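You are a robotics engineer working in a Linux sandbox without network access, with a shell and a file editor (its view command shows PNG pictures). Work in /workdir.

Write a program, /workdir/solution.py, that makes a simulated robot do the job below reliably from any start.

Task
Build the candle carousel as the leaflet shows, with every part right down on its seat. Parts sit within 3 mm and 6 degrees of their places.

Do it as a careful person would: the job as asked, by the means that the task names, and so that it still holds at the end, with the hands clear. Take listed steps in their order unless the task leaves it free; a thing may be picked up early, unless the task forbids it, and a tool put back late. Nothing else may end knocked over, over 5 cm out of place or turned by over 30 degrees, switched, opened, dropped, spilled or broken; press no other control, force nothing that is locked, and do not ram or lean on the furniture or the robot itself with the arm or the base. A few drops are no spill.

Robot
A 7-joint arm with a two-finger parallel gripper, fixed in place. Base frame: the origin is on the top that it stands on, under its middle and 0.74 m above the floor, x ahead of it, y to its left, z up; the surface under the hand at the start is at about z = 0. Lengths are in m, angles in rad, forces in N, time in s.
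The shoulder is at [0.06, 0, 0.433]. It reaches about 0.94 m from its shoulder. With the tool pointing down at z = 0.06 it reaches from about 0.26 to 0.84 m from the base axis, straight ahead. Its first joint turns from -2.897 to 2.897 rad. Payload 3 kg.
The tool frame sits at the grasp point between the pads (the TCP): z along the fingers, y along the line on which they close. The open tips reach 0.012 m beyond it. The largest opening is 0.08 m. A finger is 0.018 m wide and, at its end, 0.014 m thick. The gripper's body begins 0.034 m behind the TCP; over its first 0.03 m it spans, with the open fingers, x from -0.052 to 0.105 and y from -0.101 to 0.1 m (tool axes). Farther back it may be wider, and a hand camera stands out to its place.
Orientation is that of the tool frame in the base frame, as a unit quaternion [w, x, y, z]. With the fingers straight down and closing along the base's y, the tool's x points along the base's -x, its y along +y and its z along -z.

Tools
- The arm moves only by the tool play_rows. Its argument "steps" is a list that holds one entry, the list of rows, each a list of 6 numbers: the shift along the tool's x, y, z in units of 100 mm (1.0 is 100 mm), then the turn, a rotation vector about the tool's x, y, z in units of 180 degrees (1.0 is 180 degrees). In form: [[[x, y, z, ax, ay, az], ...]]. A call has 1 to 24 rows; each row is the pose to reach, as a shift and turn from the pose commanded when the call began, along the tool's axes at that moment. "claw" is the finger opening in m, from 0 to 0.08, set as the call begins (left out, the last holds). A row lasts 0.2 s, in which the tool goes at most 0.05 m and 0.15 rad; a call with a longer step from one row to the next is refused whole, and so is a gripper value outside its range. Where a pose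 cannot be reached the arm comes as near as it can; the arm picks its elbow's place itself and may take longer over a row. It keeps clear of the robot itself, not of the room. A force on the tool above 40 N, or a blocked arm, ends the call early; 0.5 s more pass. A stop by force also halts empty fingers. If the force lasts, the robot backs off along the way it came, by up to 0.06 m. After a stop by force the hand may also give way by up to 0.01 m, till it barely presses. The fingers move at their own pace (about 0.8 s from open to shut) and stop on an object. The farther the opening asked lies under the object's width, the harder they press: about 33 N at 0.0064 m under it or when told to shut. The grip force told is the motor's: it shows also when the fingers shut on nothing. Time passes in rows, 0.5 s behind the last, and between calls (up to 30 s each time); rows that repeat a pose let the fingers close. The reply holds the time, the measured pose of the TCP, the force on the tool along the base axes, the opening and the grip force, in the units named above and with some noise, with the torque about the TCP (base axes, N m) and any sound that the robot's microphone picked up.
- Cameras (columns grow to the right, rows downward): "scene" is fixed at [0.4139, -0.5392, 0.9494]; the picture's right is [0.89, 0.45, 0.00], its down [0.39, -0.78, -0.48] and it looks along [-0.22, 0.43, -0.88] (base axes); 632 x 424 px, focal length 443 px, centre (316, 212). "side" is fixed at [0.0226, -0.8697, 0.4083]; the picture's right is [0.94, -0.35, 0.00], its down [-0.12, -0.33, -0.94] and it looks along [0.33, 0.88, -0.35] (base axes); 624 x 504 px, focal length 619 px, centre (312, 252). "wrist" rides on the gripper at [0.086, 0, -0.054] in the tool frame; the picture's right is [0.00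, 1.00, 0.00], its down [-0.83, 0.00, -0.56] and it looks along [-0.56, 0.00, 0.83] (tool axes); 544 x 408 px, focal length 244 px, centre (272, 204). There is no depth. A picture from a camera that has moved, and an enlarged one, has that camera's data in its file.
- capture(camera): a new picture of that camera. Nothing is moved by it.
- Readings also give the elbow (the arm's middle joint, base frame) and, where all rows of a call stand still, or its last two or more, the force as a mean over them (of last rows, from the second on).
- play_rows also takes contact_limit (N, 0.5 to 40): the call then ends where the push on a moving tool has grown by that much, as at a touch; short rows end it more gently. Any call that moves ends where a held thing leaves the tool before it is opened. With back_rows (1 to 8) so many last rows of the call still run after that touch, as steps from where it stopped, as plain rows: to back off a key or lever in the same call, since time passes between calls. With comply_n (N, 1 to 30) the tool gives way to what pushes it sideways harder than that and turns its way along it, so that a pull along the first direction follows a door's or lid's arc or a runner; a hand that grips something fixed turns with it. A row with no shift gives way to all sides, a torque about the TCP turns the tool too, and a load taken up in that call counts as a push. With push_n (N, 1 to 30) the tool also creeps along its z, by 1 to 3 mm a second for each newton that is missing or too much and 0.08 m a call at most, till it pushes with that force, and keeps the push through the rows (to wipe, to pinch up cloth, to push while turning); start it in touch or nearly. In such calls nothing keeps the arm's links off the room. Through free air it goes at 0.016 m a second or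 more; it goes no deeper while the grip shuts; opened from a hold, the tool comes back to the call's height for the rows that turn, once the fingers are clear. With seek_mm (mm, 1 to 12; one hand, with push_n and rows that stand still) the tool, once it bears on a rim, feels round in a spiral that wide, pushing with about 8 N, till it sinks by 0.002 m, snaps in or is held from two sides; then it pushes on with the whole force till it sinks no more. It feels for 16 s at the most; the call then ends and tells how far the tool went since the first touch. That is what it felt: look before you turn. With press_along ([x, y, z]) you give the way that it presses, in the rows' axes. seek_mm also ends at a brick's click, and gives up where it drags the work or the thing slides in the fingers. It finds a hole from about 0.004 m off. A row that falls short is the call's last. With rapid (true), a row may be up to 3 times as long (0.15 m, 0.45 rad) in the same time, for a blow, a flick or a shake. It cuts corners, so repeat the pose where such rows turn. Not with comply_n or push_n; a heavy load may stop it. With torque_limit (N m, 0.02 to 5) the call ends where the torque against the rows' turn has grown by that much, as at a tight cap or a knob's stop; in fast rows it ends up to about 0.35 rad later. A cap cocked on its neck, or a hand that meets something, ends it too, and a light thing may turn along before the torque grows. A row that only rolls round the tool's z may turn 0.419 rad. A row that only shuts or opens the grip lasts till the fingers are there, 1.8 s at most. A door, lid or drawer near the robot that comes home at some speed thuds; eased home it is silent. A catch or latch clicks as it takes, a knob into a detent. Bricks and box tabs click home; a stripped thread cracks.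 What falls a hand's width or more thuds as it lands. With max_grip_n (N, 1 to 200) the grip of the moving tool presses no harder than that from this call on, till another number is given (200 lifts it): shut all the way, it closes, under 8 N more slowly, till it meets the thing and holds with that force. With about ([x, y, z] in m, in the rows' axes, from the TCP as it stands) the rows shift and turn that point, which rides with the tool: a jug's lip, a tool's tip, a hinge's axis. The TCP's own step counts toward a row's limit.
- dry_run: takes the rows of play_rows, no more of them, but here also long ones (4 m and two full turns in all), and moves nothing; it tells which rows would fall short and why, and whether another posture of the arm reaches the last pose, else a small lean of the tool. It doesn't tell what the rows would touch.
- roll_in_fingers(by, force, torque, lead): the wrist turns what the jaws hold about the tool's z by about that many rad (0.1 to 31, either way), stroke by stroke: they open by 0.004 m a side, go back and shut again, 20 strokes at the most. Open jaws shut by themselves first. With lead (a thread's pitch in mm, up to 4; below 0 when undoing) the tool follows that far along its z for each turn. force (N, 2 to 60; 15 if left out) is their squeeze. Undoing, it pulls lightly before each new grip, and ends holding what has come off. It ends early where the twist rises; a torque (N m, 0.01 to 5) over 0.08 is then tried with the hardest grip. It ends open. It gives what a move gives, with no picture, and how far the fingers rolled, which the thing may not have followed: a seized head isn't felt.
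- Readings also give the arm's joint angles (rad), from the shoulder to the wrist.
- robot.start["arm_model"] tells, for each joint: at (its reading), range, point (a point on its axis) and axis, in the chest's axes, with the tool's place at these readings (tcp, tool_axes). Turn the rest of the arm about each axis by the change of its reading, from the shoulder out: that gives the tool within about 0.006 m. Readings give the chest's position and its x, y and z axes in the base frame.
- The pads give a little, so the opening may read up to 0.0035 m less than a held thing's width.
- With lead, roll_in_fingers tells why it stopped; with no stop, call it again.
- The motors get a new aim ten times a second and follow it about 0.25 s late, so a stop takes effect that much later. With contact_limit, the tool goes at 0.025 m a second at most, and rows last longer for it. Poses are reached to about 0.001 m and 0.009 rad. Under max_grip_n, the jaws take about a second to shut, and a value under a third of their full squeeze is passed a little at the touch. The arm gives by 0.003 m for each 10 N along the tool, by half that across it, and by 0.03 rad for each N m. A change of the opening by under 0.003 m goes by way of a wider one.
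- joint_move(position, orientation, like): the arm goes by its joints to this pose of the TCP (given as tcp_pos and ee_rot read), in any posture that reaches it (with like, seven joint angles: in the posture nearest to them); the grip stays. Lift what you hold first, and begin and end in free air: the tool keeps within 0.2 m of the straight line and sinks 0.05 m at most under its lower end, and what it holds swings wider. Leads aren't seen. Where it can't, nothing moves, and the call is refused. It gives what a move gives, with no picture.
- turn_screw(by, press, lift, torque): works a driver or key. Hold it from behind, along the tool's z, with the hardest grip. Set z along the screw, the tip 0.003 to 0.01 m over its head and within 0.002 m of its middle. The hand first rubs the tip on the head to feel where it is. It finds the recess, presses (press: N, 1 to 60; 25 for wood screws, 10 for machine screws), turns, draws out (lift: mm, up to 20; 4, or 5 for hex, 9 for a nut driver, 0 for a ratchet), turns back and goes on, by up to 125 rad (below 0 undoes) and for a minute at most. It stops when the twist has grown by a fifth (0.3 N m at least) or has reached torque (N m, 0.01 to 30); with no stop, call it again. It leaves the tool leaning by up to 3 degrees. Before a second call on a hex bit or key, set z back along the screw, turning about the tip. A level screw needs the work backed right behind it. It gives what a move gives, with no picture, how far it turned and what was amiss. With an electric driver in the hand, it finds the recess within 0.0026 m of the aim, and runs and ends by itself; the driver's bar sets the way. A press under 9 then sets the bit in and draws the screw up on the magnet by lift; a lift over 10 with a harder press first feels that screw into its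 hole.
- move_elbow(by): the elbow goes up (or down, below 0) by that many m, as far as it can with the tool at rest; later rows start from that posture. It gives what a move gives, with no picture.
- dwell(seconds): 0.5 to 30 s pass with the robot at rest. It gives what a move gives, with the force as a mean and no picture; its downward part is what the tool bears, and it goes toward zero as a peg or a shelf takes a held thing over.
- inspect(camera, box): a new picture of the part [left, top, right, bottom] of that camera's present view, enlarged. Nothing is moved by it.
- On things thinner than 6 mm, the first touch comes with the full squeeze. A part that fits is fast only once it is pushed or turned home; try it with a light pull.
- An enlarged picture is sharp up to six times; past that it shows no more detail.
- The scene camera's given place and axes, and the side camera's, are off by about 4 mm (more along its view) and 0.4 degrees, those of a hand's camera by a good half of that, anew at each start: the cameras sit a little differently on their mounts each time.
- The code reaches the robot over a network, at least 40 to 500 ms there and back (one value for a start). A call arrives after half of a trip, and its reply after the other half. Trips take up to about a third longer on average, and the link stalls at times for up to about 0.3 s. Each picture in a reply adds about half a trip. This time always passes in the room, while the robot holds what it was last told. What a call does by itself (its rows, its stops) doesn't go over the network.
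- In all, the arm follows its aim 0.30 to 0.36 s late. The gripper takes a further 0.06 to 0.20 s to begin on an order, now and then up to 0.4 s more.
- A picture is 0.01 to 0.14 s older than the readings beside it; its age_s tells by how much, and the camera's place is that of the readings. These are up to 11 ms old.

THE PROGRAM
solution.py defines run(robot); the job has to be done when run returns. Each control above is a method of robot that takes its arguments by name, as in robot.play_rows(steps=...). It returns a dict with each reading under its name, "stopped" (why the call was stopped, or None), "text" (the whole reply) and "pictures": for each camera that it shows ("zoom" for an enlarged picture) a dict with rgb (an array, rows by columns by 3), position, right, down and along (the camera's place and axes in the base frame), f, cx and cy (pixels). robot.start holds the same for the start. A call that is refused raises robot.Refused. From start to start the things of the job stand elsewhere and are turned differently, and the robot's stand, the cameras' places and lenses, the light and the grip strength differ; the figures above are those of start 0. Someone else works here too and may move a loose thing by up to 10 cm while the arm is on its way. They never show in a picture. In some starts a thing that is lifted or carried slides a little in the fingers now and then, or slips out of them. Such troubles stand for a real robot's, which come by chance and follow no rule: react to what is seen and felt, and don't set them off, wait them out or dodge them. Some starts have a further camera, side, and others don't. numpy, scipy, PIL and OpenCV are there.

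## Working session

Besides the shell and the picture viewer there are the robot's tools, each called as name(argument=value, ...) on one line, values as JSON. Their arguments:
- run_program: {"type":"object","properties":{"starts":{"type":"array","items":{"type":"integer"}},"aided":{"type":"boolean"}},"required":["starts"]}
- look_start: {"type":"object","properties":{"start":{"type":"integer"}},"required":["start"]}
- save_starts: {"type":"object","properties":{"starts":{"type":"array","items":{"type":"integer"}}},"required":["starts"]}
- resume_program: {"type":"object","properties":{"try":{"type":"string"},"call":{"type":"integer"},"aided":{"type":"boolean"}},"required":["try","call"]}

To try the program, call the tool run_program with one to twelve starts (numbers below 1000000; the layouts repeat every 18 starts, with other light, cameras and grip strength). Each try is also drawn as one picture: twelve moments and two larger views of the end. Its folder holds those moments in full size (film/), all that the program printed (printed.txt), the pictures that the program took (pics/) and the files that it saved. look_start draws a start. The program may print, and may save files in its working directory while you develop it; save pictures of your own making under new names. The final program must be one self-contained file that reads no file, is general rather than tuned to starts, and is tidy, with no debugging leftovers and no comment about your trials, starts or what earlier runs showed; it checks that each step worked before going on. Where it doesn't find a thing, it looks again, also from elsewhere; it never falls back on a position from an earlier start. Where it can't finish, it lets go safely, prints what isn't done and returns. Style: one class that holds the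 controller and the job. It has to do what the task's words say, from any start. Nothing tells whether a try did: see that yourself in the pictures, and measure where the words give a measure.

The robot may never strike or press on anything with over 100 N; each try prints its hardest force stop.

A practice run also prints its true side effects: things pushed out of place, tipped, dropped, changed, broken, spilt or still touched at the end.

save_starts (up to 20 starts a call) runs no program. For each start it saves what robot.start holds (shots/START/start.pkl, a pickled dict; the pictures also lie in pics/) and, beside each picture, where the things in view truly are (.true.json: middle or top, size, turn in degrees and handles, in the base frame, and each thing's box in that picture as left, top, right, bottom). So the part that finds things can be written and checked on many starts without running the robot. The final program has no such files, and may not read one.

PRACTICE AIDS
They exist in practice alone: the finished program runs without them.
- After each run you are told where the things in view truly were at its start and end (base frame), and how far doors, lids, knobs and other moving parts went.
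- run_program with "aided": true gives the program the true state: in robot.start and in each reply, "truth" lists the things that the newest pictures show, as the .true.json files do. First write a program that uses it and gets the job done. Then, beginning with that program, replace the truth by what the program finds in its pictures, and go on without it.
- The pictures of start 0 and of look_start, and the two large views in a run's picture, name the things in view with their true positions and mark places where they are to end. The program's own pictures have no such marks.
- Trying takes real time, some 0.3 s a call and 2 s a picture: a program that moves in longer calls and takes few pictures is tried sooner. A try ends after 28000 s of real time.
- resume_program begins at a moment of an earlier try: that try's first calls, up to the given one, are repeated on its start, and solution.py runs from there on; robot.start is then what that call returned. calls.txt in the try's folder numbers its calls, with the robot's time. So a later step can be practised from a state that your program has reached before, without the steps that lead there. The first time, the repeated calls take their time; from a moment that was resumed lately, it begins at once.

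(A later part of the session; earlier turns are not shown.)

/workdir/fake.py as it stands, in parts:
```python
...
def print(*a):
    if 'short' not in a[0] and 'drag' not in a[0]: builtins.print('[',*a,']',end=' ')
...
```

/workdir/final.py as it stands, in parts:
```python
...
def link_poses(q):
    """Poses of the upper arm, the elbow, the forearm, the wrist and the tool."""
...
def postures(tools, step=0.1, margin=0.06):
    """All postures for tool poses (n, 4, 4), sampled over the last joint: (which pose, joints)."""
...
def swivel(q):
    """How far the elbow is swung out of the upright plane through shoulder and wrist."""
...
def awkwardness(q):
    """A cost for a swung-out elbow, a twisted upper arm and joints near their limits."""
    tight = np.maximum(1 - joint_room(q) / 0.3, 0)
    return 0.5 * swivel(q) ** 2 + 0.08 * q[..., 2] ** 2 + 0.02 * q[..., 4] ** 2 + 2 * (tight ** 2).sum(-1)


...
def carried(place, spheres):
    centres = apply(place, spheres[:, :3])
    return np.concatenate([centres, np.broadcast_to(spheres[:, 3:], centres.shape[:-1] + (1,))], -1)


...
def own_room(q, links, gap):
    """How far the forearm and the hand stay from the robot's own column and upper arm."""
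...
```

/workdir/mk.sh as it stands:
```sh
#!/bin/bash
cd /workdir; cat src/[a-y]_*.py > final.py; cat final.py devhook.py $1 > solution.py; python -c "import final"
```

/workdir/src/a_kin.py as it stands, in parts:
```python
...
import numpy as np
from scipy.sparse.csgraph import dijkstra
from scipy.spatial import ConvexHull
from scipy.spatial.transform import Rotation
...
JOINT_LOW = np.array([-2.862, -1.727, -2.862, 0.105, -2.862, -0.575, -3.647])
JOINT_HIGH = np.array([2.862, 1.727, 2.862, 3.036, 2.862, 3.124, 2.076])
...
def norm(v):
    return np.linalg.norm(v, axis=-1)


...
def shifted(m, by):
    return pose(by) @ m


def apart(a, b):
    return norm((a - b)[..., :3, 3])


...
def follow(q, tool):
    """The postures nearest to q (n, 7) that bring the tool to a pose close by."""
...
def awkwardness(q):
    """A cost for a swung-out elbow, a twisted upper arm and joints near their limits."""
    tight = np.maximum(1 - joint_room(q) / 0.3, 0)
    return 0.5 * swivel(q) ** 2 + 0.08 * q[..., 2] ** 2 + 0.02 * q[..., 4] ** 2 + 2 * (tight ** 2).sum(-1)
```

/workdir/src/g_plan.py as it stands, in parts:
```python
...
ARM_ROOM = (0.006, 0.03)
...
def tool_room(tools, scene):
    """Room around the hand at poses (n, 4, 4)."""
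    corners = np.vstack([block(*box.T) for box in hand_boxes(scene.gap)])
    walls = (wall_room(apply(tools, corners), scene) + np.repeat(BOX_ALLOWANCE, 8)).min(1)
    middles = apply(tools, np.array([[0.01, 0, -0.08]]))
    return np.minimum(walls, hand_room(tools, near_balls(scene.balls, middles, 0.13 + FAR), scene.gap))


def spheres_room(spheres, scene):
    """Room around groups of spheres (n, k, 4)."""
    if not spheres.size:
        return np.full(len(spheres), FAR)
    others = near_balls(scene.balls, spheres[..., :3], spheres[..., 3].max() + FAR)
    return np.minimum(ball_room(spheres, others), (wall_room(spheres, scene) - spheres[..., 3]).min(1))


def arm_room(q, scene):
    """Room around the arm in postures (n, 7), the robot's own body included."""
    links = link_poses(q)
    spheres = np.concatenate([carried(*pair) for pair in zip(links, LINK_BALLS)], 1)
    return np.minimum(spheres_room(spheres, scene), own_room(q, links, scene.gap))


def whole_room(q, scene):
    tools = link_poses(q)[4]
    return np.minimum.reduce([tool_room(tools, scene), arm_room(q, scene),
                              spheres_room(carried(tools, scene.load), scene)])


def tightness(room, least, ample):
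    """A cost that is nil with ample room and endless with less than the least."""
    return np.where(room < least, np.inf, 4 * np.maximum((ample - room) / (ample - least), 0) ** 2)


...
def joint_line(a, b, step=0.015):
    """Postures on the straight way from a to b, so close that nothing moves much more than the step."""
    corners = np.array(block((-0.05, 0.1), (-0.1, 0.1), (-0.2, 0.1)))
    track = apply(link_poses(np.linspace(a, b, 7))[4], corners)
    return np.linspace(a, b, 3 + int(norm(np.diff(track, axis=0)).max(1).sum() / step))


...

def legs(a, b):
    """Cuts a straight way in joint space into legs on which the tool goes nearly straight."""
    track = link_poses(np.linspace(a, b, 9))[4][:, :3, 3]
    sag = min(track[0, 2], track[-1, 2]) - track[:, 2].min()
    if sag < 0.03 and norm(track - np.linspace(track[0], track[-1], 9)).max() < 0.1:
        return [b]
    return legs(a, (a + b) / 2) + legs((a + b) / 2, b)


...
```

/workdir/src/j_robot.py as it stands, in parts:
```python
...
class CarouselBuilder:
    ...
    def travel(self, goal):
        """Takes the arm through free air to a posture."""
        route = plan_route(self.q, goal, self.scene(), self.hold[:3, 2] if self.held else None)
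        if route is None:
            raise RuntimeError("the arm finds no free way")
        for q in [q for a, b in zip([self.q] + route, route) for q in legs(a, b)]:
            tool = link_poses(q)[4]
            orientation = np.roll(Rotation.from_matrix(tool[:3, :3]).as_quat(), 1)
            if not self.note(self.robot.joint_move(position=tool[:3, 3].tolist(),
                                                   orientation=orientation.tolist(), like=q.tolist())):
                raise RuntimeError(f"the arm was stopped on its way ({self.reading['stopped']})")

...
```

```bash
        print("site", best.site[:3, 3], yaw_of(best.site), best.cost, rank)
        return best.site

    def drag_base(self, site):
        """Takes the base by its axle and one peg, and slides it towards a site."""
        base = self.one(BASE)
        start, scene = settled(base), self.scene(0.08, [base])
        move = np.r_[(site - start)[:2, 3], wrap(yaw_of(site) - yaw_of(start), BASE.period)]
        rise, best = np.linspace(0.06, 0, 4)[:, None] * UP, Record(cost=np.inf)
        for share in (1, 0.5, 0.25):
            track = moved(start, np.linspace(share, 0, 12)[:, None] * move)
            for grip in BASE.grips:
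                tools = np.vstack([shifted(track[0] @ grip, rise), track @ grip, shifted(start @ grip, rise[::-1])])
                cost = 4 * (1 - share) + 8 * (grip[2, 0] - 0.2) ** 2 + tightness(tool_room(tools, scene).min(), *HAND_ROOM)
                if cost < best.cost:
                    arm_cost, q = plan_postures(tools, scene)
                    if cost + arm_cost < best.cost:
                        best = Record(cost=cost + arm_cost, q=q, end=start @ grip, rise=0.02, out=rise[0], share=share)
        if np.isinf(best.cost):
            raise RuntimeError("the base cannot be reached")
        self.reach_for(base, best, 0.08)
        self.set_fingers(0.064)
        if self.gap > 0.07:
            grip = np.linalg.inv(base.pose) @ self.tool
            self.play(moved(base.pose, np.linspace(0, best.share, 25)[1:, None] * move) @ grip)
            print("drag gap", self.gap, self.reading["contact_force"])
            self.put(base, self.tool @ np.linalg.inv(grip))
        self.set_fingers(0.08)
        self.back_out(best)
        self.locate(base, [self.picture()])

    def set_base(self, site):
        """Clears the way to a site and brings the base there."""
        base = self.one(BASE)
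        for _ in range(4):
            if self.held:
                self.set_aside(self.held, [make_thing(BASE, site)])
            if apart(base.pose, site) < 0.008 and abs(wrap(yaw_of(site) - yaw_of(base.pose), BASE.period)) < 0.08:
                return
            for thing in self.in_the_way(site, [t for t in self.things if t.kind in (CUP, GNOME, TREE)]):
                self.set_aside(thing, [make_thing(BASE, site)])
            self.drag_base(site)

    # ------------------------------------------------------------ building

    def fill(self, seat):
        """Brings a part of the right kind to a seat."""
        loose = [t for t in self.things if t.kind is seat.kind and (not t.host or t.host.kind is RACK)]
        loose.sort(key=lambda t: apart(t.pose, self.one(BASE).pose))
        if any(t.seat is seat for t in self.things):
            return
        if not self.held and not any(self.fetch(part, seat) for part in loose):
            self.set_aside(loose[0])
            raise RuntimeError(f"the {seat.kind.name} had to be gripped anew")
        self.place(seat)

    def persist(self, action, *arguments):
        """Carries an action out; after a mishap, finds what is lost and tries again."""
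        for attempt in range(TRIES):
            try:
                if attempt:
                    self.note(self.robot.dwell(seconds=1))
                for thing in self.things:
                    if thing.lost:
                        self.find_again(thing)
                if self.held and attempt in (2, 4):
                    self.set_aside(self.held)
                return action(*arguments)
            except (RuntimeError, self.robot.Refused) as mishap:
                print(f"Trying again: {mishap}.")
        raise RuntimeError("too many mishaps in a row")

    def build(self):
        self.persist(self.take_stock)
        self.persist(self.set_base, self.choose_site())
        for step in self.steps:
            for seat in step:
                self.persist(self.fill, seat)


def run(robot):
    CarouselBuilder(robot).build()
EOF
python - <<'EOF'
p='/workdir/src/g_plan.py'; s=open(p).read()
s=s.replace('''# A scene holds the spheres to keep clear of, the table's extent, the finger gap and the
# spheres of the load (in the tool frame).''','''# A scene holds the spheres to keep clear of, the table's extent, the height to stay above,
# the finger gap and the spheres of the load (in the tool frame).''')
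s=s.replace("return np.minimum.reduce([z, back - 0.01 - x, left - 0.01 - y, np.maximum(y - right + 0.03, z - 0.3)])",
"return np.minimum.reduce([z - scene.floor, back - 0.01 - x, left - 0.01 - y, np.maximum(y - right + 0.03, z - 0.3)])")
s=s.replace('''def plan_route(start, goal, scene, upright=None):
    """Postures to pass between start and goal, or None. upright (tool axes) should keep pointing up."""
    ends = np.array([start, goal])
    end_room, end_tools = whole_room(ends, scene), link_poses(ends)[4]
    random, nodes, judged = np.random.default_rng(1), ends, {}
''','''def plan_route(start, goal, scene, upright):
    """Postures to pass between start and goal, or None.

    If it can, the route stays well above the table and keeps upright (in tool axes) pointing up.
    """
    for floor, margin, axis in ((0.05, 0.03, upright), (0.02, 0.015, upright), (0.0, 0.015, None)):
        route = roadmap_route(start, goal, Record(**{**vars(scene), "floor": floor}), margin, axis)
        if route:
            return route
    return None


def roadmap_route(start, goal, scene, margin, upright):
    ends = np.array([start, goal])
    end_room, end_tools = whole_room(ends, scene), link_poses(ends)[4]
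    random, nodes, judged = np.random.default_rng(1), ends, {}
''')
s=s.replace('''        wanted = np.minimum((np.minimum(end_room - 0.003, 0.02) + 0.15 * gone).min(1), 0.03)
        good = whole_room(q, scene) > wanted
        return good if upright is None else good & (tools[:, 2, :3] @ upright > 0.8)
''','''        good = whole_room(q, scene) > np.minimum((np.minimum(end_room - 0.003, 0.02) + 0.15 * gone).min(1), margin)
        if upright is not None and (end_tools[:, 2, :3] @ upright > 0.9).all():
            good &= tools[:, 2, :3] @ upright > 0.8
        return good
''')
open(p,'w').write(s)
p='/workdir/devhook.py'; s=open(p).read()
i=s.index('    def place(s, seat, st):'); j=s.index('def run(robot)')
s=s[:i]+'''    def engage(s, seat, top, bottom):
        log("%d PLACE %s gap %.1f holdy %.1f %s" % (s.robot.n, seat.kind.name, s.gap * 1e3, s.hold[1, 3] * 1e3, s.st(s.last_stroke))); return super().engage(seat, top, bottom)

'''+s[j:]
s=s.replace('if k not in ("colours",)','if k not in ("colours", "past_hand", "hand")').replace('"" if ok else "FAIL"','"" if ok else "FAIL" if ok is False else "HID"')
s=s.replace('''(o["stopped"] and "contact" not in o["stopped"][:40])''','''(o["stopped"] and "as much as was asked" not in o["stopped"])''')
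open(p,'w').write(s)
EOF
cat > fake.py <<'EOF'
from dev import *
import sys,traceback
W=pickle.load(open('worlds.pkl','rb'))
class Fake:
    class Refused(Exception): pass
    def __init__(s,i):
        s.start=S(i); s.q=np.array(s.start['joint angles']); s.gap=0.08; s.n=0; s.w=0; s.path=0
    def rep(s):
        T=link_poses(s.q)[4]; s.n+=1
        return {'tcp_pos':T[:3,3],'ee_rot':np.roll(Rotation.from_matrix(T[:3,:3]).as_quat(),1),'joint angles':s.q,'finger_gap':s.gap,'stopped':None,'contact_force':[0,0,0]}
    def play_rows(s,steps,claw=None,**k):
        T=link_poses(s.q)[4]; R=np.array(steps[0]); assert len(R)<=24
        D=np.diff(np.vstack([np.zeros(6),R]),axis=0); assert norm(D[:,:3]).max()<=0.5 and norm(D[:,3:]).max()*np.pi<=0.15
        for r in R: s.q=follow(s.q[None],T@pose(r[:3]/10,turn(r[3:]*np.pi)))[0]
        if joint_room(s.q).min()<0: builtins.print('LIMIT',end=' ')
        if claw is not None: s.gap=max(claw,s.w)
        return s.rep()
    def joint_move(s,position,orientation,like): s.path+=abs(s.q-like).max(); s.q=np.array(like); s.w=s.w if s.b.held else 0; return s.rep()
    def dwell(s,seconds): return s.rep()
import builtins
def print(*a):
    if 'short' not in a[0] and 'drag' not in a[0]: builtins.print('[',*a,']',end=' ')
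class FB(CarouselBuilder):
    def picture(s,*a): s.robot.n+=1; return None
    def refine(s,*a,**k): return True
    def check_hold(s,*a): pass
    def check_neighbours(s,*a): pass
    def take_stock(s):
        s.extent=s.w['area']; s.things=[make_thing(KINDS[k],T) for k,T in s.w['things']]; rack=s.one(RACK)
        for seat in seats(PILLAR, RACK, RACK_PEGS, 12) + seats(CANDLE, RACK, RACK_SOCKETS, 10):
            s.things.append(make_thing(seat.kind, rack.pose @ seat.local)); s.things[-1].host, s.things[-1].seat = rack, seat
        s.slide(shifted(s.tool, UP * max(0.42 - s.tool[2, 3], 0)), step=0.04, claw=0.08)
        s.look_around(middle_of(BASE,s.one(BASE).pose),0.22)
    def reach_for(s,t,st,op):
        builtins.print('%s:%.1f'%(t.kind.name.split()[-1][:3],st.cost),end=' ')
        super().reach_for(t,st,op); s.robot.w=0.075 if t.kind is BASE else op-0.015
    def place(s,seat):
        p=s.robot.path; super().place(seat); st=s.last_stroke
        builtins.print('>%.1f/%.0f%s'%(st.cost,np.degrees(np.arctan2(st.end[2, 0], -st.end[2, 2])),'(L%.0f)'%(s.robot.path-p) if s.robot.path-p>5 else ''),end=' ')
    def travel(s,goal):
        t0=time.time(); q=s.q
        try: super().travel(goal)
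        except RuntimeError: pickle.dump((q,goal,s.scene(),s.hold if s.held else None),open('route_%d.pkl'%s.i,'wb')); raise
        if time.time()-t0>3: builtins.print('(T%.0f)'%(time.time()-t0),end=' ')
if __name__=='__main__':
  for i in map(int,sys.argv[1:]):
    t0=time.time(); r=Fake(i); b=FB(r); r.b=b; b.w=W[i]; b.i=i; builtins.print(i,end=' ')
    try: b.build()
    except Exception: traceback.print_exc()
    builtins.print('calls',r.n,'t %.0f'%(time.time()-t0),flush=True)
EOF
export OMP_NUM_THREADS=1 OPENBLAS_NUM_THREADS=1; (python fake.py 0 1 2 > f0.txt 2>&1 & python fake.py 3 4 5 > f1.txt 2>&1; wait); cat f0.txt f1.txt; ./mk.sh
```

```text
Traceback (most recent call last):
  File "/workdir/fake.py", line 48, in <module>
    try: b.build()
         ~~~~~~~^^
  File "src/j_robot.py", line 531, in build
    self.persist(self.fill, seat)
    ~~~~~~~~~~~~^^^^^^^^^^^^^^^^^
  File "src/j_robot.py", line 524, in persist
    raise RuntimeError("too many mishaps in a row")
RuntimeError: too many mishaps in a row
0 site [0.3564 0.0885 0.    ] 0.8255497904109648 1.291058380969016 3
bas:0.5 drag gap 0.075 [0, 0, 0]
tur:0.0    short -4.0 [0, 0, 0]
>0.0/48 gno:2.1    short -4.0 [0, 0, 0]
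>1.7/55 tre:0.0    short -4.0 [0, 0, 0]
>2.1/20 pil:0.0    short -4.0 [0, 0, 0]
>0.0/40 pil:0.0    short -4.0 [0, 0, 0]
>0.0/40 pil:0.0    short -4.0 [0, 0, 0]
>0.4/40 pil:0.0    short -4.0 [0, 0, 0]
>0.0/40 cro:2.2    short 19.0 [0, 0, 0]
   short -4.0 [0, 0, 0]
>0.0/20 cup:0.1    short -4.0 [0, 0, 0]
>0.1/-18 cup:0.0    short -4.0 [0, 0, 0]
>0.0/48 cup:0.0 Trying again: the arm finds no free way.
Trying again: the arm finds no free way.
   short -4.0 [0, 0, 0]
>0.0/-18 cup:0.0 Trying again: the arm finds no free way.
Trying again: the arm finds no free way.
   short -4.0 [0, 0, 0]
>0.0/-18 cup:0.0 Trying again: the arm finds no free way.
Trying again: the arm finds no free way.
Trying again: the arm finds no free way.
calls 300 t 44
Traceback (most recent call last):
  File "/workdir/fake.py", line 48, in <module>
    try: b.build()
         ~~~~~~~^^
  File "src/j_robot.py", line 531, in build
    self.persist(self.fill, seat)
    ~~~~~~~~~~~~^^^^^^^^^^^^^^^^^
  File "src/j_robot.py", line 524, in persist
    raise RuntimeError("too many mishaps in a row")
RuntimeError: too many mishaps in a row
1 site [ 0.3507 -0.0758  0.    ] 0.5303217913253535 1.474042710643746 4
cup:0.0    short -4.0 [0, 0, 0]
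>0.0/-0 bas:0.7 drag gap 0.075 [0, 0, 0]
tur:0.0    short -4.0 [0, 0, 0]
>0.0/40 gno:2.1    short -4.0 [0, 0, 0]
>1.5/55 tre:0.0    short -4.0 [0, 0, 0]
>2.7/20 pil:0.0    short -4.0 [0, 0, 0]
>0.0/40 pil:0.0 Trying again: the arm finds no free way.
Trying again: the arm finds no free way.
   short -4.0 [0, 0, 0]
>0.0/40 pil:0.0 Trying again: the arm finds no free way.
Trying again: the arm finds no free way.
   short -4.0 [0, 0, 0]
>1.0/40 pil:0.0 Trying again: the arm finds no free way.
Trying again: the arm finds no free way.
Trying again: the arm finds no free way.
calls 186 t 35
Traceback (most recent call last):
  File "/workdir/fake.py", line 48, in <module>
    try: b.build()
         ~~~~~~~^^
  File "src/j_robot.py", line 531, in build
    self.persist(self.fill, seat)
    ~~~~~~~~~~~~^^^^^^^^^^^^^^^^^
  File "src/j_robot.py", line 524, in persist
    raise RuntimeError("too many mishaps in a row")
RuntimeError: too many mishaps in a row
2 site [0.3457 0.0871 0.    ] 0.8312224714406704 1.3356961411250872 2
bas:0.5 drag gap 0.075 [0, 0, 0]
tur:0.0    short -4.0 [0, 0, 0]
>0.0/48 gno:0.4    short -4.0 [0, 0, 0]
>3.9/48 tre:0.1    short -4.0 [0, 0, 0]
>1.6/55 pil:0.0    short -4.0 [0, 0, 0]
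>0.0/40 pil:0.0    short -4.0 [0, 0, 0]
>0.3/78 pil:0.0    short -4.0 [0, 0, 0]
>0.0/40 pil:0.0    short -4.0 [0, 0, 0]
>0.0/40 cro:1.9    short 19.0 [0, 0, 0]
   short -4.0 [0, 0, 0]
>0.2/10 cup:0.0    short -4.0 [0, 0, 0]
>0.0/-18 cup:0.0 Trying again: the arm finds no free way.
Trying again: the arm finds no free way.
   short -4.0 [0, 0, 0]
>0.0/-18 cup:0.0 Trying again: the arm finds no free way.
Trying again: the arm finds no free way.
   short -4.0 [0, 0, 0]
>0.0/-18 cup:0.0 Trying again: the arm finds no free way.
Trying again: the arm finds no free way.
Trying again: the arm finds no free way.
calls 274 t 40
Traceback (most recent call last):
  File "/workdir/fake.py", line 48, in <module>
    try: b.build()
         ~~~~~~~^^
  File "src/j_robot.py", line 531, in build
    self.persist(self.fill, seat)
    ~~~~~~~~~~~~^^^^^^^^^^^^^^^^^
  File "src/j_robot.py", line 524, in persist
    raise RuntimeError("too many mishaps in a row")
RuntimeError: too many mishaps in a row
3 site [0.3992 0.1092 0.    ] 1.346831555193963 2.0736168651863855 5
tre:0.0    short -4.0 [0, 0, 0]
>0.0/-0 cup:0.2    short -4.0 [0, 0, 0]
>0.0/-0 bas:0.9 drag gap 0.075 [0, 0, 0]
tur:0.0    short -4.0 [0, 0, 0]
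>0.0/48 gno:0.0    short -4.0 [0, 0, 0]
>3.8/48 tre:0.0    short -4.0 [0, 0, 0]
>2.1/20 pil:0.0    short -4.0 [0, 0, 0]
>0.0/40 pil:0.0    short -4.0 [0, 0, 0]
>0.0/40 pil:0.1    short -4.0 [0, 0, 0]
>0.1/48 pil:0.0    short -4.0 [0, 0, 0]
>0.0/40 cro:1.9    short 19.0 [0, 0, 0]
   short -4.0 [0, 0, 0]
>0.0/10 cup:0.0 Trying again: the arm finds no free way.
Trying again: the arm finds no free way.
   short -4.0 [0, 0, 0]
>0.0/-18 cup:0.0 Trying again: the arm finds no free way.
Trying again: the arm finds no free way.
   short -4.0 [0, 0, 0]
>0.0/-18 cup:0.0 Trying again: the arm finds no free way.
Trying again: the arm finds no free way.
Trying again: the arm finds no free way.
calls 291 t 35
Traceback (most recent call last):
  File "/workdir/fake.py", line 48, in <module>
    try: b.build()
         ~~~~~~~^^
  File "src/j_robot.py", line 531, in build
    self.persist(self.fill, seat)
    ~~~~~~~~~~~~^^^^^^^^^^^^^^^^^
  File "src/j_robot.py", line 524, in persist
    raise RuntimeError("too many mishaps in a row")
RuntimeError: too many mishaps in a row
4 site [0.3421 0.1135 0.    ] 0.9178980022180517 1.6004851731008332 4
bas:0.3 drag gap 0.075 [0, 0, 0]
tur:0.0    short -4.0 [0, 0, 0]
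>0.0/55 gno:2.1    short -4.0 [0, 0, 0]
>1.7/55 tre:0.0    short -4.0 [0, 0, 0]
>2.1/20 pil:0.0    short -4.0 [0, 0, 0]
>0.0/40 pil:0.0    short -4.0 [0, 0, 0]
>0.0/40 pil:0.0    short -4.0 [0, 0, 0]
>0.5/40 pil:0.0    short -4.0 [0, 0, 0]
>0.0/40 cro:1.9    short 19.0 [0, 0, 0]
   short -4.0 [0, 0, 0]
>0.1/10 cup:0.0    short -4.0 [0, 0, 0]
>0.2/-26 cup:0.1    short -4.0 [0, 0, 0]
>0.0/-26 cup:0.1 Trying again: the arm finds no free way.
Trying again: the arm finds no free way.
   short -4.0 [0, 0, 0]
>0.0/-18 cup:0.0 Trying again: the arm finds no free way.
Trying again: the arm finds no free way.
   short -4.0 [0, 0, 0]
>0.0/-18 cup:0.0 Trying again: the arm finds no free way.
Trying again: the arm finds no free way.
Trying again: the arm finds no free way.
calls 294 t 45
Traceback (most recent call last):
  File "/workdir/fake.py", line 48, in <module>
    try: b.build()
         ~~~~~~~^^
  File "src/j_robot.py", line 531, in build
    self.persist(self.fill, seat)
    ~~~~~~~~~~~~^^^^^^^^^^^^^^^^^
  File "src/j_robot.py", line 524, in persist
    raise RuntimeError("too many mishaps in a row")
RuntimeError: too many mishaps in a row
5 site [0.4092 0.0556 0.    ] 1.1933664930881833 1.3666651854836815 2
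cup:0.0    short -4.0 [0, 0, 0]
>0.0/-0 bas:0.6 drag gap 0.075 [0, 0, 0]
tur:0.0    short -4.0 [0, 0, 0]
>0.0/48 gno:0.0    short -4.0 [0, 0, 0]
>3.8/48 tre:0.1    short -4.0 [0, 0, 0]
>1.6/55 pil:0.0    short -4.0 [0, 0, 0]
>0.0/40 pil:0.0    short -4.0 [0, 0, 0]
>0.1/48 pil:0.0    short -4.0 [0, 0, 0]
>0.0/40 pil:0.0    short -4.0 [0, 0, 0]
>0.0/40 Trying again: the fingers cannot get at the top cross.
Trying again: the fingers cannot get at the top cross.
Trying again: the fingers cannot get at the top cross.
Trying again: the fingers cannot get at the top cross.
Trying again: the fingers cannot get at the top cross.
Trying again: the fingers cannot get at the top cross.
Trying again: the fingers cannot get at the top cross.
calls 199 t 11
```

```bash
cd /workdir && sed -i 's/^def print(\*a):/import dev\ndef print(*a):/; s/^class FB(/dev.print=print\nclass FB(/' fake.py && cat > t_route.py <<'EOF'
from dev import *
for i in range(5):
    q,goal,sc,hold=pickle.load(open(f'route_{i}.pkl','rb'))
    print(i,q.round(2),goal.round(2))
    e=np.array([q,goal]); T=link_poses(e)[4]; print('  tcp',T[:,:3,3].round(3).tolist(),'room',whole_room(e,sc),'own',own_room(e,link_poses(e),sc.gap),'awk',awkwardness(e),'swivel',swivel(e))
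    l=np.linspace(q,goal,15); T=link_poses(l)[4]
    print('  tool',(tool_room(T,sc)*1e3).round()); print('  own',(own_room(l,link_poses(l),sc.gap)*1e3).round()); print('  arm',(arm_room(l,sc)*1e3).round());print('  load',(spheres_room(carried(T,sc.load),sc)*1e3).round()); print('  up',(T[:,2,:3]@hold[:3,2]).round(1))
    Q=postures(T[-1:],0.1,0.04)[1]; c=awkwardness(Q)+tightness(arm_room(Q,sc),*ARM_ROOM)
    for k in np.argsort(c)[:8]: print('     ',Q[k].round(2),'%.2f'%c[k])
EOF
python t_route.py
```

```text
0 [-1.4   0.39 -0.02  2.71 -0.08  0.35 -3.18] [ 0.13  0.28  0.4   2.84 -1.71  0.41 -3.32]
  tcp [[0.105, -0.311, 0.09], [0.277, 0.162, 0.113]] room [0.04   0.0328] own [0.04 0.04] awk [0.0002 0.316 ] swivel [ 0.0079 -0.1158]
  tool [40. 40. 40. 40. 40. 40. 40. 30. 17. -6. -6. -9. -6. -5. 33.]
  own [40. 40. 40. 40. 40. 40. 40. 40. 40. 40. 40. 40. 40. 40. 40.]
  arm [40. 40. 40. 40. 40. 40. 40. 40. 40. 36.  4.  5. 35. 40. 40.]
  load [58. 59. 60. 38. 34. 35. 41. 62. 61. 22. -3. 18. -2. 13. 48.]
  up [1. 1. 1. 1. 1. 1. 1. 1. 1. 1. 1. 1. 1. 1. 1.]
      [ 1.54  0.51 -0.3   2.75  1.82 -0.14  0.19] 0.09
      [ 1.51  0.52 -0.29  2.72  1.91 -0.15  0.09] 0.09
      [ 1.5   0.52 -0.29  2.7   2.   -0.16 -0.01] 0.10
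      [ 1.49  0.53 -0.29  2.68  2.09 -0.16 -0.11] 0.11
      [ 1.49  0.53 -0.3   2.66  2.17 -0.17 -0.21] 0.12
      [ 1.58  0.51 -0.33  2.77  1.74 -0.12  0.29] 0.12
      [ 1.49  0.54 -0.32  2.64  2.26 -0.17 -0.31] 0.13
      [ 1.49  0.54 -0.33  2.62  2.34 -0.17 -0.41] 0.14
1 [0.58 0.77 0.05 1.69 0.2  1.35 0.25] [-2.01  0.7   0.69  2.81 -2.4  -0.22 -2.9 ]
  tcp [[0.467, 0.34, 0.142], [0.284, -0.06, 0.172]] room [0.0342 0.0305] own [0.04   0.0315] awk [0.0015 0.4225] swivel [-0.0323 -0.515 ]
  tool [ 40.  40.  13.   0.  -7. -35. -35. -17. -12.  12.  19.  -3.   6.  13.  40.]
  own [40. 40. 40. 40. 40. 40. 40. 40. 40. 40. 40. 40. 40. 40. 31.]
  arm [ 34.   6.  -6.  -3.  13. -15.  -3.  24.  13.  38.  37.  33.  40.  40.  31.]
  load [ 55.  30.  11.  -5. -17. -25. -30. -32. -29. -23. -14. -12. -14.  -1.  31.]
  up [1.  1.  1.  1.  0.9 0.9 0.9 0.8 0.8 0.8 0.8 0.9 0.9 1.  1. ]
      [-2.02  0.72  0.75  2.78 -2.56 -0.21 -2.71] 0.38
      [-2.02  0.71  0.72  2.8  -2.48 -0.22 -2.81] 0.40
      [-2.01  0.7   0.69  2.82 -2.4  -0.22 -2.91] 0.42
      [-2.    0.69  0.66  2.83 -2.32 -0.22 -3.01] 0.47
      [-2.03  0.73  0.78  2.77 -2.64 -0.21 -2.61] 0.51
      [-1.98  0.67  0.63  2.85 -2.23 -0.23 -3.11] 0.54
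      [-2.15  0.86  1.24  2.78  2.57 -0.21 -1.21] 0.65
      [-2.16  0.87  1.27  2.8   2.49 -0.22 -1.11] 0.70
2 [-1.32  0.38  0.01  2.75 -0.01  0.33 -3.13] [ 0.17  0.27  0.39  2.86 -1.73  0.41 -3.28]
  tcp [[0.14, -0.291, 0.09], [0.266, 0.16, 0.113]] room [0.04   0.0328] own [0.04 0.04] awk [0.003  0.4207] swivel [-0.0044 -0.1086]
  tool [40. 40. 40. 40. 40. 40. 19. 14. -0. -9. -9. -7. -6. -4. 33.]
  own [40. 40. 40. 40. 40. 40. 40. 40. 40. 40. 40. 40. 40. 40. 40.]
  arm [40. 40. 40. 40. 40. 40. 40. 40. 40. 21. -1. 10. 40. 40. 40.]
  load [ 58.  59.  42.  33.  34.  38.  55.  69.  39.   5.   2. -11.   6.  23.  48.]
  up [1. 1. 1. 1. 1. 1. 1. 1. 1. 1. 1. 1. 1. 1. 1.]
      [ 1.6   0.52 -0.33  2.74  1.95 -0.13  0.09] 0.10
      [ 1.58  0.52 -0.32  2.72  2.04 -0.14 -0.01] 0.11
      [ 1.56  0.53 -0.32  2.7   2.12 -0.14 -0.11] 0.11
      [ 1.64  0.52 -0.35  2.77  1.87 -0.11  0.19] 0.12
      [ 1.56  0.53 -0.33  2.68  2.21 -0.15 -0.21] 0.12
      [ 1.55  0.54 -0.34  2.66  2.29 -0.15 -0.31] 0.13
      [ 1.55  0.54 -0.35  2.64  2.37 -0.16 -0.41] 0.14
      [ 1.54  0.55 -0.37  2.62  2.46 -0.16 -0.51] 0.15
3 [-0.31  0.44  0.01  2.59  0.55  0.41 -2.93] [ 0.19  0.5  -0.03  2.3   0.22  0.64 -2.94]
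  tcp [[0.405, -0.106, 0.09], [0.504, 0.085, 0.113]] room [0.04  0.023] own [0.04 0.04] awk [0.0061 0.0011] swivel [-0.0026  0.0123]
  tool [ 40.  40.  34.  24.  13.   5.  -3.  -9. -12. -12. -12. -12. -12.   1.  23.]
  own [40. 40. 40. 40. 40. 40. 40. 40. 40. 40. 40. 40. 40. 40. 40.]
  arm [40. 40. 40. 40. 40. 40. 40. 40. 40. 40. 40. 40. 40. 40. 40.]
  load [58. 59. 60. 62. 63. 62. 57. 51. 42. 36. 33. 33. 36. 42. 48.]
  up [1. 1. 1. 1. 1. 1. 1. 1. 1. 1. 1. 1. 1. 1. 1.]
      [ 0.13  0.5   0.03  2.31  0.17  0.64 -2.91] 0.00
      [ 0.31  0.5  -0.13  2.3   0.31  0.66 -3.01] 0.01
      [-0.05  0.51  0.19  2.31  0.03  0.63 -2.81] 0.01
      [ 0.5   0.53 -0.31  2.29  0.46  0.69 -3.11] 0.02
      [-0.21  0.53  0.34  2.31 -0.11  0.63 -2.71] 0.02
      [-0.37  0.56  0.47  2.3  -0.26  0.65 -2.61] 0.05
      [ 0.69  0.57 -0.49  2.28  0.6   0.74 -3.21] 0.06
      [-0.51  0.61  0.6   2.29 -0.4   0.68 -2.51] 0.09
4 [-1.37  0.38  0.01  2.74 -0.06  0.33 -3.13] [ 0.17  0.29  0.46  2.85 -1.73  0.43 -3.31]
  tcp [[0.125, -0.296, 0.09], [0.257, 0.179, 0.113]] room [0.04   0.0328] own [0.04 0.04] awk [0.0014 0.3797] swivel [-0.0035 -0.1343]
  tool [40. 40. 40. 40. 40. 40. 40. 28. 15. -6. -6. -9. -6. -6. 33.]
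  own [40. 40. 40. 40. 40. 40. 40. 40. 40. 40. 40. 40. 40. 40. 40.]
  arm [40. 40. 40. 40. 40. 40. 40. 40. 40. 34.  3.  6. 36. 40. 40.]
  load [58. 59. 51. 34. 33. 36. 51. 68. 58. 21.  1. 18. -1. 14. 48.]
  up [1. 1. 1. 1. 1. 1. 1. 1. 1. 1. 1. 1. 1. 1. 1.]
      [ 1.65  0.52 -0.31  2.73  1.93 -0.14  0.09] 0.10
      [ 1.68  0.52 -0.33  2.76  1.85 -0.13  0.19] 0.10
      [ 1.63  0.52 -0.3   2.71  2.02 -0.15 -0.01] 0.10
      [ 1.62  0.53 -0.31  2.69  2.1  -0.15 -0.11] 0.11
      [ 1.61  0.53 -0.32  2.67  2.19 -0.16 -0.21] 0.12
      [ 1.61  0.54 -0.33  2.65  2.27 -0.16 -0.31] 0.13
      [ 1.61  0.54 -0.34  2.63  2.36 -0.16 -0.41] 0.14
      [ 1.74  0.52 -0.37  2.78  1.77 -0.1   0.29] 0.14
```

```bash
cd /workdir && python - <<'EOF'
p='/workdir/src/g_plan.py'; s=open(p).read()
i=s.index('def plan_route('); j=s.index('def legs(')
s=s[:i]+'''def route_test(ends, scene, margin, upright):
    """A test for the postures of a route: the farther from its ends, the more room they must leave."""
    end_room, end_tools = np.minimum(whole_room(ends, scene) - 0.003, 0.015), link_poses(ends)[4]
    keep_upright = upright is not None and (end_tools[:, 2, :3] @ upright > 0.9).all()

    def fine(q):
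        tools = link_poses(q)[4]
        wanted = np.minimum((end_room + 0.12 * apart(tools[:, None], end_tools)).min(1), margin)
        good = whole_room(q, scene) > wanted
        return good & (tools[:, 2, :3] @ upright > 0.75) if keep_upright else good

    return fine


def free_part(a, b, fine):
    """The postures on the straight way from a to b that come before the first unfit one, and whether that is all."""
    line = joint_line(a, b)[1:]
    for first in range(0, len(line), 16):
        good = fine(line[first:first + 16])
        if not good.all():
            return line[:first + good.argmin()], False
    return line, True


def grow_route(start, goal, fine):
    """Grows branches from both ends towards random, raised postures until two of them meet."""
    random, trees = np.random.default_rng(1), ([[start]], [[goal]])
    for count in range(400):
        side = count % 2
        aim = start + np.clip(random.uniform(-0.5, 1.5), 0, 1) * (goal - start)
        aim = aim[None] + random.normal(0, random.uniform(0, 0.05 + count / 200), 7)
        shift = np.r_[random.normal(0, 0.015, 2), random.uniform(0, 0.07)]
        for _ in range(4):
            aim = np.clip(follow(aim, shifted(link_poses(aim)[4], shift)), JOINT_LOW + 0.08, JOINT_HIGH - 0.08)
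        aim, met = aim[0], []
        for tree in (trees[side], trees[1 - side]):
            branch = tree[norm(np.array([b[-1] for b in tree]) - aim).argmin()]
            line, whole = free_part(branch[-1], aim, fine)
            if not whole and len(line) < 2:
                break
            aim = aim if whole else line[len(line) * 2 // 3]
            tree.append(branch + [aim])
            met.append(whole)
        if met[1:] == [True]:
            return trees[0][-1] + trees[1][-1][-2::-1]
    return None


def shortened(route, fine):
    """The route with its corners cut where that is safe."""
    for _ in range(2):
        rest = [q for a, b in zip(route, route[1:]) for q in np.linspace(a, b, 4)[1:]]
        route = route[:1]
        while rest:
            far = next((k for k in range(len(rest) - 1, 0, -1) if free_part(route[-1], rest[k], fine)[1]), 0)
            route, rest = route + [rest[far]], rest[far + 1:]
        route = route[::-1]
    return route


def plan_route(start, goal, scene, upright):
    """The postures at the corners of a free way from start to goal, or None.

    If it can, the way stays well above the table and keeps upright (in tool axes) pointing up.
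    """
    for floor, margin, axis in ((0.05, 0.028, upright), (0.0, 0.015, None)):
        fine = route_test(np.array([start, goal]), Record(**{**vars(scene), "floor": floor}), margin, axis)
        if free_part(start, goal, fine)[1]:
            return [start, goal]
        route = grow_route(start, goal, fine)
        if route:
            return shortened(route, fine)
    return None


'''+s[j:]
open(p,'w').write(s)
p='/workdir/src/a_kin.py'; s=open(p).read()
s=s.replace("from scipy.sparse.csgraph import dijkstra\n","").replace("0.02 * q[..., 4] ** 2","0.06 * q[..., 4] ** 2")
open(p,'w').write(s)
p='/workdir/src/j_robot.py'; s=open(p).read()
s=s.replace("zip([self.q] + route, route) for q in legs","zip(route, route[1:]) for q in legs")
open(p,'w').write(s)
EOF
cat > t_route.py <<'EOF'
from dev import *
for i in range(5):
    q,goal,sc,hold=pickle.load(open(f'route_{i}.pkl','rb'))
    t0=time.time(); r=plan_route(q,goal,sc,hold[:3,2]); print(i,time.time()-t0)
    if r: print(np.c_[np.array(r),link_poses(np.array(r))[4][:,:3,3]].round(2))
EOF
python t_route.py
```

```text
0 0.29567432403564453
[[-1.4   0.39 -0.02  2.71 -0.08  0.35 -3.18  0.11 -0.31  0.09]
 [-0.06  0.01  0.37  2.65 -0.82  0.35 -3.57  0.48  0.15  0.25]
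 [ 0.37  0.01  0.39  2.86 -1.01  0.44 -3.49  0.3   0.22  0.18]
 [ 0.13  0.28  0.4   2.84 -1.71  0.41 -3.32  0.28  0.16  0.11]]
1 0.4322013854980469
[[ 0.58  0.77  0.05  1.69  0.2   1.35  0.25  0.47  0.34  0.14]
 [-0.51  0.29  0.57  2.42 -0.7   0.96 -1.14  0.47 -0.02  0.2 ]
 [-1.88  0.12  1.45  2.45 -0.29  0.67 -2.74  0.5  -0.21  0.29]
 [-2.13  0.42  0.91  2.86 -2.25 -0.32 -2.88  0.3  -0.09  0.21]
 [-2.01  0.7   0.69  2.81 -2.4  -0.22 -2.9   0.28 -0.06  0.17]]
2 0.28400111198425293
[[-1.32  0.38  0.01  2.75 -0.01  0.33 -3.13  0.14 -0.29  0.09]
 [-0.02 -0.02  0.33  2.69 -0.82  0.34 -3.57  0.47  0.14  0.25]
 [ 0.41 -0.01  0.37  2.88 -1.    0.44 -3.48  0.29  0.22  0.18]
 [ 0.17  0.27  0.39  2.86 -1.73  0.41 -3.28  0.27  0.16  0.11]]
3 0.11270570755004883
[[-0.31  0.44  0.01  2.59  0.55  0.41 -2.93  0.41 -0.11  0.09]
 [-0.11  0.09 -0.03  2.37  0.26  1.01 -2.89  0.5  -0.03  0.27]
 [ 0.03  0.1   0.11  2.28  0.19  1.08 -2.99  0.51  0.09  0.3 ]
 [ 0.19  0.5  -0.03  2.3   0.22  0.64 -2.94  0.5   0.09  0.11]]
4 0.2838432788848877
[[-1.37  0.38  0.01  2.74 -0.06  0.33 -3.13  0.13 -0.3   0.09]
 [ 0.06 -0.24  0.43  2.92 -0.9   0.3  -3.57  0.38  0.17  0.25]
 [ 0.4   0.01  0.45  2.86 -1.02  0.45 -3.48  0.28  0.23  0.18]
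 [ 0.17  0.29  0.46  2.85 -1.73  0.43 -3.31  0.26  0.18  0.11]]
```

```bash
cd /workdir && export OMP_NUM_THREADS=1 OPENBLAS_NUM_THREADS=1; (python fake.py 0 1 2 3 4 5 6 7 8 > f0.txt 2>&1 & python fake.py 9 10 11 12 13 14 15 16 17 > f1.txt 2>&1; wait); cat f0.txt f1.txt | grep -v '^ \|Traceback' | sed 's/:0\.0 /: /g; s/>0\.0/>/g; s/Trying again//g' | cut -c1-520; ./mk.sh
```

```text
0 [ site [0.3564 0.0885 0.    ] 0.8255497904109648 1.460556699689585 3 ] bas:0.7 tur: >/48 gno:2.1 >1.8/55 tre: >2.1/20 pil:0.1 >/40 pil:0.1 >/40 pil:0.1 >0.2/78 pil: >/40 cro:2.3 >/20 cup: >0.1/-26 cup: >/40 cup: >0.5/-18 cup:0.1 >0.6/48 can:0.1 >0.1/-18 can: >/30 can: >/55 can: >0.1/70 whe: >0.1/20 calls 388 t 9
RuntimeError: too many mishaps in a row
1 [ site [ 0.3507 -0.0758  0.    ] 0.5303217913253535 1.5839975574330758 4 ] cup: >/-0 bas:1.0 tur: >/40 gno:2.1 >1.6/55 tre:0.1 >2.4/55 pil: >/40 pil: >0.1/70 pil: >/40 pil: >/40 [ : the fingers cannot get at the top cross. ] [ : the fingers cannot get at the top cross. ] [ : the fingers cannot get at the top cross. ] [ : the fingers cannot get at the top cross. ] [ : the fingers cannot get at the top cross. ] [ : the fingers cannot get at the top cross. ] [ : the fingers cannot get at the top cross. ] calls 199 t
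2 [ site [0.3457 0.0871 0.    ] 0.8312224714406704 1.507504895827831 3 ] bas:0.8 tur: >/48 gno:0.4 >4.0/48 tre:0.1 >1.6/55 pil:0.1 >/40 pil:0.1 >0.4/78 pil:0.1 >/40 pil: >/40 cro:1.9 >0.2/10 cup: >/-18 cup: >0.6/-18 cup: >1.4/40 cup: >/-18 can: >/55 can:0.1 >0.2/48 can:0.3 >0.1/70 can: >/30 whe: >0.1/30 calls 387 t 8
3 [ site [0.3992 0.1092 0.    ] 1.346831555193963 2.247572446847612 5 ] tre: >/-0 cup:0.2 >/0 bas:1.1 tur: >/48 gno: >3.9/48 tre: >2.1/20 pil:0.1 >/40 pil:0.1 >/40 pil:0.1 >0.1/48 pil: >/40 cro:1.9 >/10 cup: >0.1/-18 cup:0.2 >/48 cup: >0.5/48 cup: >0.1/48 can:0.1 >0.1/-18 can:0.1 >/30 can: >0.3/62 can: >0.1/40 whe: >0.1/20 calls 430 t 11
4 [ site [0.3421 0.1135 0.    ] 0.9178980022180517 1.7858910062959708 4 ] bas:0.4 tur: >/55 gno: >3.8/48 tre: >2.1/20 pil: >/40 pil: >/40 pil: >0.7/40 pil: >/40 cro:1.9 >0.1/10 cup: >0.2/-26 cup:0.1 >/-26 cup:0.1 >0.5/-18 cup:0.6 >0.6/48 can: >/30 can: >/30 can: >0.4/40 can: >0.1/70 whe: >0.1/30 calls 388 t 8
RuntimeError: too many mishaps in a row
5 [ site [0.4092 0.0556 0.    ] 1.1933664930881833 1.5043936357768501 3 ] cup: >/-0 bas:0.8 tur: >/48 gno: >3.8/48 tre:0.1 >1.7/55 pil:0.1 >/40 pil:0.1 >0.1/48 pil:0.1 >/40 pil: >/40 [ : the fingers cannot get at the top cross. ] [ : the fingers cannot get at the top cross. ] [ : the fingers cannot get at the top cross. ] [ : the fingers cannot get at the top cross. ] [ : the fingers cannot get at the top cross. ] [ : the fingers cannot get at the top cross. ] [ : the fingers cannot get at the top cross. ] calls 19
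6 [ site [0.35   0.0963 0.    ] 0.8562134239673096 1.832037329353719 4 ] cup: >/-0 bas:0.8 tur: >/55 gno:2.1 >1.8/55 tre: >2.1/20 pil:0.1 >/40 pil:0.1 >/40 pil:0.1 >0.3/78 pil: >/40 cro:2.2 >/20 cup: >/-18 cup: >/40 cup: >0.5/-18 cup: >0.6/48 can:0.2 >0.1/-18 can:0.1 >/30 can:0.1 >0.2/48 can: >0.1/70 whe: >0.1/30 calls 404 t 8
7 [ site [0.355  0.0692 0.    ] 0.765868651711102 1.459799087218189 2 ] bas:0.6 tur: >/55 gno:1.2 >4.0/48 tre: >2.1/20 pil:0.1 >/40 pil:0.1 >0.3/78 pil:0.1 >/40 pil: >/40 cro:1.9 >0.1/10 cup: >/-18 cup: >0.5/-18 cup: >1.2/40 cup: >/-18 can:0.1 >0.1/-18 can: >/55 can:0.3 >0.1/70 can: >/30 whe: >0.1/30 calls 386 t 8
8 [ site [0.3378 0.1385 0.    ] 0.9978416645847416 3.4054593637543737 10 ] cup:0.1 >/-0 cup: >/20 bas:0.3 tur:0.1 >/62 gno: >3.8/48 tre: >2.1/20 pil: >/40 pil:0.1 >/40 pil:0.1 >0.7/40 pil:0.1 >/40 cro:1.9 >0.1/10 cup: >1.3/-10 cup: >/40 cup:0.3 >0.5/-18 cup: >0.6/48 can: >/30 can: >/30 can: >0.7/40 can:0.1 >0.1/70 whe: >0.1/20 calls 431 t 12
RuntimeError: too many mishaps in a row
9 [ site [ 0.3514 -0.0815  0.    ] 0.5126271293132286 1.4662731721841813 2 ] cup: >/-0 bas:0.5 tur: >/40 [ : the fingers cannot get at the gnome. ] [ : the fingers cannot get at the gnome. ] [ : the fingers cannot get at the gnome. ] [ : the fingers cannot get at the gnome. ] [ : the fingers cannot get at the gnome. ] [ : the fingers cannot get at the gnome. ] [ : the fingers cannot get at the gnome. ] calls 67 t 3
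RuntimeError: too many mishaps in a row
10 [ site [0.3592 0.2006 0.    ] 1.3760486515154515 2.6148428544916467 7 ] bas:0.1 tur:0.1 >/48 gno:0.1 >/40 [ : the gnome had to be gripped anew. ] gno: >/40 [ : the gnome had to be gripped anew. ] gno: >/40 [ : the gnome had to be gripped anew. ] gno: >/40 [ : the gnome had to be gripped anew. ] gno: >/40 [ : the gnome had to be gripped anew. ] gno: >/40 [ : the gnome had to be gripped anew. ] gno: >/40 [ : the gnome had to be gripped anew. ] calls 179 t 5
11 [ site [ 0.3357 -0.0136  0.    ] 0.7359242890918521 2.9397395371828967 9 ] cup: >/-0 cup:0.1 >/10 bas:0.5 tur: >/40 gno:0.1 >3.9/48 tre:0.1 >1.6/55 pil:0.1 >0.3/62 pil:0.1 >/40 pil:0.1 >/40 pil: >/40 cro:2.2 >/20 cup: >1.5/-18 cup:0.3 >1.1/-18 cup: >/-18 cup: >/-18 can: >0.7/55 can: >0.5/30 can: >/30 can: >/30 whe: >0.1/30 calls 427 t 11
12 [ site [0.3364 0.0828 0.    ] 0.8263959337177176 3.4009960525082046 10 ] cup: >/-0 bas:0.7 tur: >/48 gno:0.1 >4.1/48 tre: >2.1/20 pil: >/40 pil:0.1 >0.4/78 pil:0.1 >/40 pil: >/40 cro:2.2 >/20 cup: >/40 cup: >0.9/-18 cup: >2.7/-18 cup: >1.3/-10 can: >/55 can: >0.7/40 can:0.3 >0.1/70 can: >/30 whe: >0.1/30 calls 406 t 10
13 [ site [0.2407 0.2992 0.    ] 1.5629618406651493 0.8824742145493545 2 ] bas: tur:0.1 >/62 gno:0.1 >3.8/48 tre: >2.1/20 pil:0.1 >/40 pil:0.1 >/40 pil:0.1 >0.2/70 pil: >/40 cro:1.9 >/10 cup: >/48 cup:0.1 >/-18(L5) cup:1.6 >2.3/55 cup:0.9 >1.7/55 can:0.1 >/48 can: >/30 can:1.0 >/78 can:0.1 >0.1/70 whe: >0.1/20 calls 379 t 7
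14 [ site [0.3357 0.0828 0.    ] 0.8271113393156166 3.1767506272898913 9 ] bas:0.6 tur: >/48 gno: >3.8/48 tre:0.2 >2.1/20 pil: >/40 pil:0.1 >/40 pil:0.1 >0.4/78 pil: >/40 cro:1.9 >0.3/10 cup: >1.3/-10 cup: >/40 cup:0.4 >1.1/-18 cup: >2.8/-18 can: >/30 can: >/30 can: >0.7/40 can:0.1 >0.1/70 whe: >0.1/30 calls 392 t 11
RuntimeError: too many mishaps in a row
15 [ site [0.3964 0.1206 0.    ] 1.3797341809145065 1.9765779147169389 4 ] cup: >/-0 bas:1.0 tur: >/62 gno:0.2 >/40 [ : the gnome had to be gripped anew. ] gno: >/40 [ : the gnome had to be gripped anew. ] gno: >/40 [ : the gnome had to be gripped anew. ] gno: >/40 [ : the gnome had to be gripped anew. ] gno: >/40 [ : the gnome had to be gripped anew. ] gno: >/40 [ : the gnome had to be gripped anew. ] gno: >/40 [ : the gnome had to be gripped anew. ] calls 202 t 5
16 [ site [0.2964 0.2321 0.    ] 1.3115803081039252 4.750344724540017 16 ] bas:0.2 tur: >/62 gno: >4.0/40 tre: >2.5/20 pil:0.1 >/40 pil:0.3 >0.1/78 pil:0.1 >/40 pil: >/40 cro:1.9 >/10 cup:0.4 >1.3/-10 cup:1.1 >2.2/-18 cup: >0.4/48 cup:0.1 >0.7/40 can:1.1 >0.1/-18 can:0.3 >1.1/30 can:0.2 >0.1/78 can: >/30 whe: >0.1/20 calls 387 t 11
17 [ site [0.2564 0.3942 0.    ] 1.8940086144499355 0.65719183644865 1 ] bas: tur: >/48 gno:2.7 >1.6/55 tre:0.2 >2.2/20 pil:0.1 >/40 pil:0.1 >0.1/40 pil:0.1 >/40 pil: >/40 cro:1.9 >/10 cup: >/48 cup:2.9 >1.3/-10 cup: >0.1/48 cup: >/48 can:0.1 >/55 can: >0.2/30 can: >0.2/30(L7) can: >/30 whe: >0.1/20 calls 379 t 6
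```

run_program(starts=[0], aided=true)

```text
start 0: the program ran to its end; ended at 601 s after 418 calls; force stops 1, the hardest at 40 N; side effects: cc cup2 is still touched; picture: runs/014_start0/film.png
truly, at the start (base frame, m): carousel base middle [0.275, 0.07, 0.02], turned -90.0 degrees; turntable middle [0.195, -0.159, 0.088], turned -72.0 degrees; fir tree middle [0.217, 0.506, 0.031], turned 87.0 degrees; gnome middle [0.048, 0.363, 0.032], turned 142.0 degrees; turned pillar middle [0.346, 0.429, 0.077], turned -81.0 degrees; candle cup middle [0.199, -0.271, 0.015], turned -32.0 degrees; thin candle middle [0.294, 0.42, 0.048], turned -81.0 degrees; turned pillar middle [0.354, 0.379, 0.077], turned -81.0 degrees; candle cup middle [0.288, -0.438, 0.015], turned -4.0 degrees; thin candle middle [0.303, 0.371, 0.048], turned -81.0 degrees; turned pillar middle [0.362, 0.33, 0.077], turned -81.0 degrees; candle cup middle [0.103, -0.3, 0.015], turned -90.0 degrees; thin candle middle [0.311, 0.321, 0.048], turned -81.0 degrees; turned pillar middle [0.37, 0.281, 0.077], turned -81.0 degrees; candle cup middle [0.33, -0.079, 0.015], turned -110.0 degrees; thin candle middle [0.319, 0.272, 0.048], turned -81.0 degrees
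truly, at the end (base frame, m): carousel base middle [0.353, 0.09, 0.02], turned -131.0 degrees; turntable middle [0.353, 0.09, 0.113], turned -42.0 degrees; fir tree middle [0.377, 0.068, 0.073], turned -90.0 degrees; gnome middle [0.329, 0.112, 0.074], turned 130.0 degrees; turned pillar middle [0.358, 0.022, 0.088], turned 169.0 degrees; candle cup middle [0.414, 0.16, 0.038], turned 53.0 degrees; thin candle middle [0.295, 0.42, 0.048], turned -80.0 degrees; turned pillar middle [0.285, 0.085, 0.088], turned -146.0 degrees; candle cup middle [0.288, -0.438, 0.015], turned -4.0 degrees; thin candle middle [0.303, 0.371, 0.048], turned -80.0 degrees; turned pillar middle [0.348, 0.158, 0.088], turned 19.0 degrees; candle cup middle [0.436, 0.169, 0.094], turned 4.0 degrees; thin candle middle [0.312, 0.322, 0.048], turned -80.0 degrees; turned pillar middle [0.421, 0.095, 0.088], turned -26.0 degrees; candle cup middle [0.424, 0.029, 0.038], turned -136.0 degrees; thin candle middle [0.32, 0.272, 0.048], turned -80.0 degrees
Traceback (most recent call last):
  File "solution.py", line 1660, in run
    try: Dev(spy).build()
         ~~~~~~~~~~~~~~^^
  File "solution.py", line 1599, in build
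    self.persist(self.fill, seat)
    ~~~~~~~~~~~~^^^^^^^^^^^^^^^^^
  File "solution.py", line 1592, in persist
    raise RuntimeError("too many mishaps in a row")
RuntimeError: too many mishaps in a row

real 481 s, in calls 426 s
```

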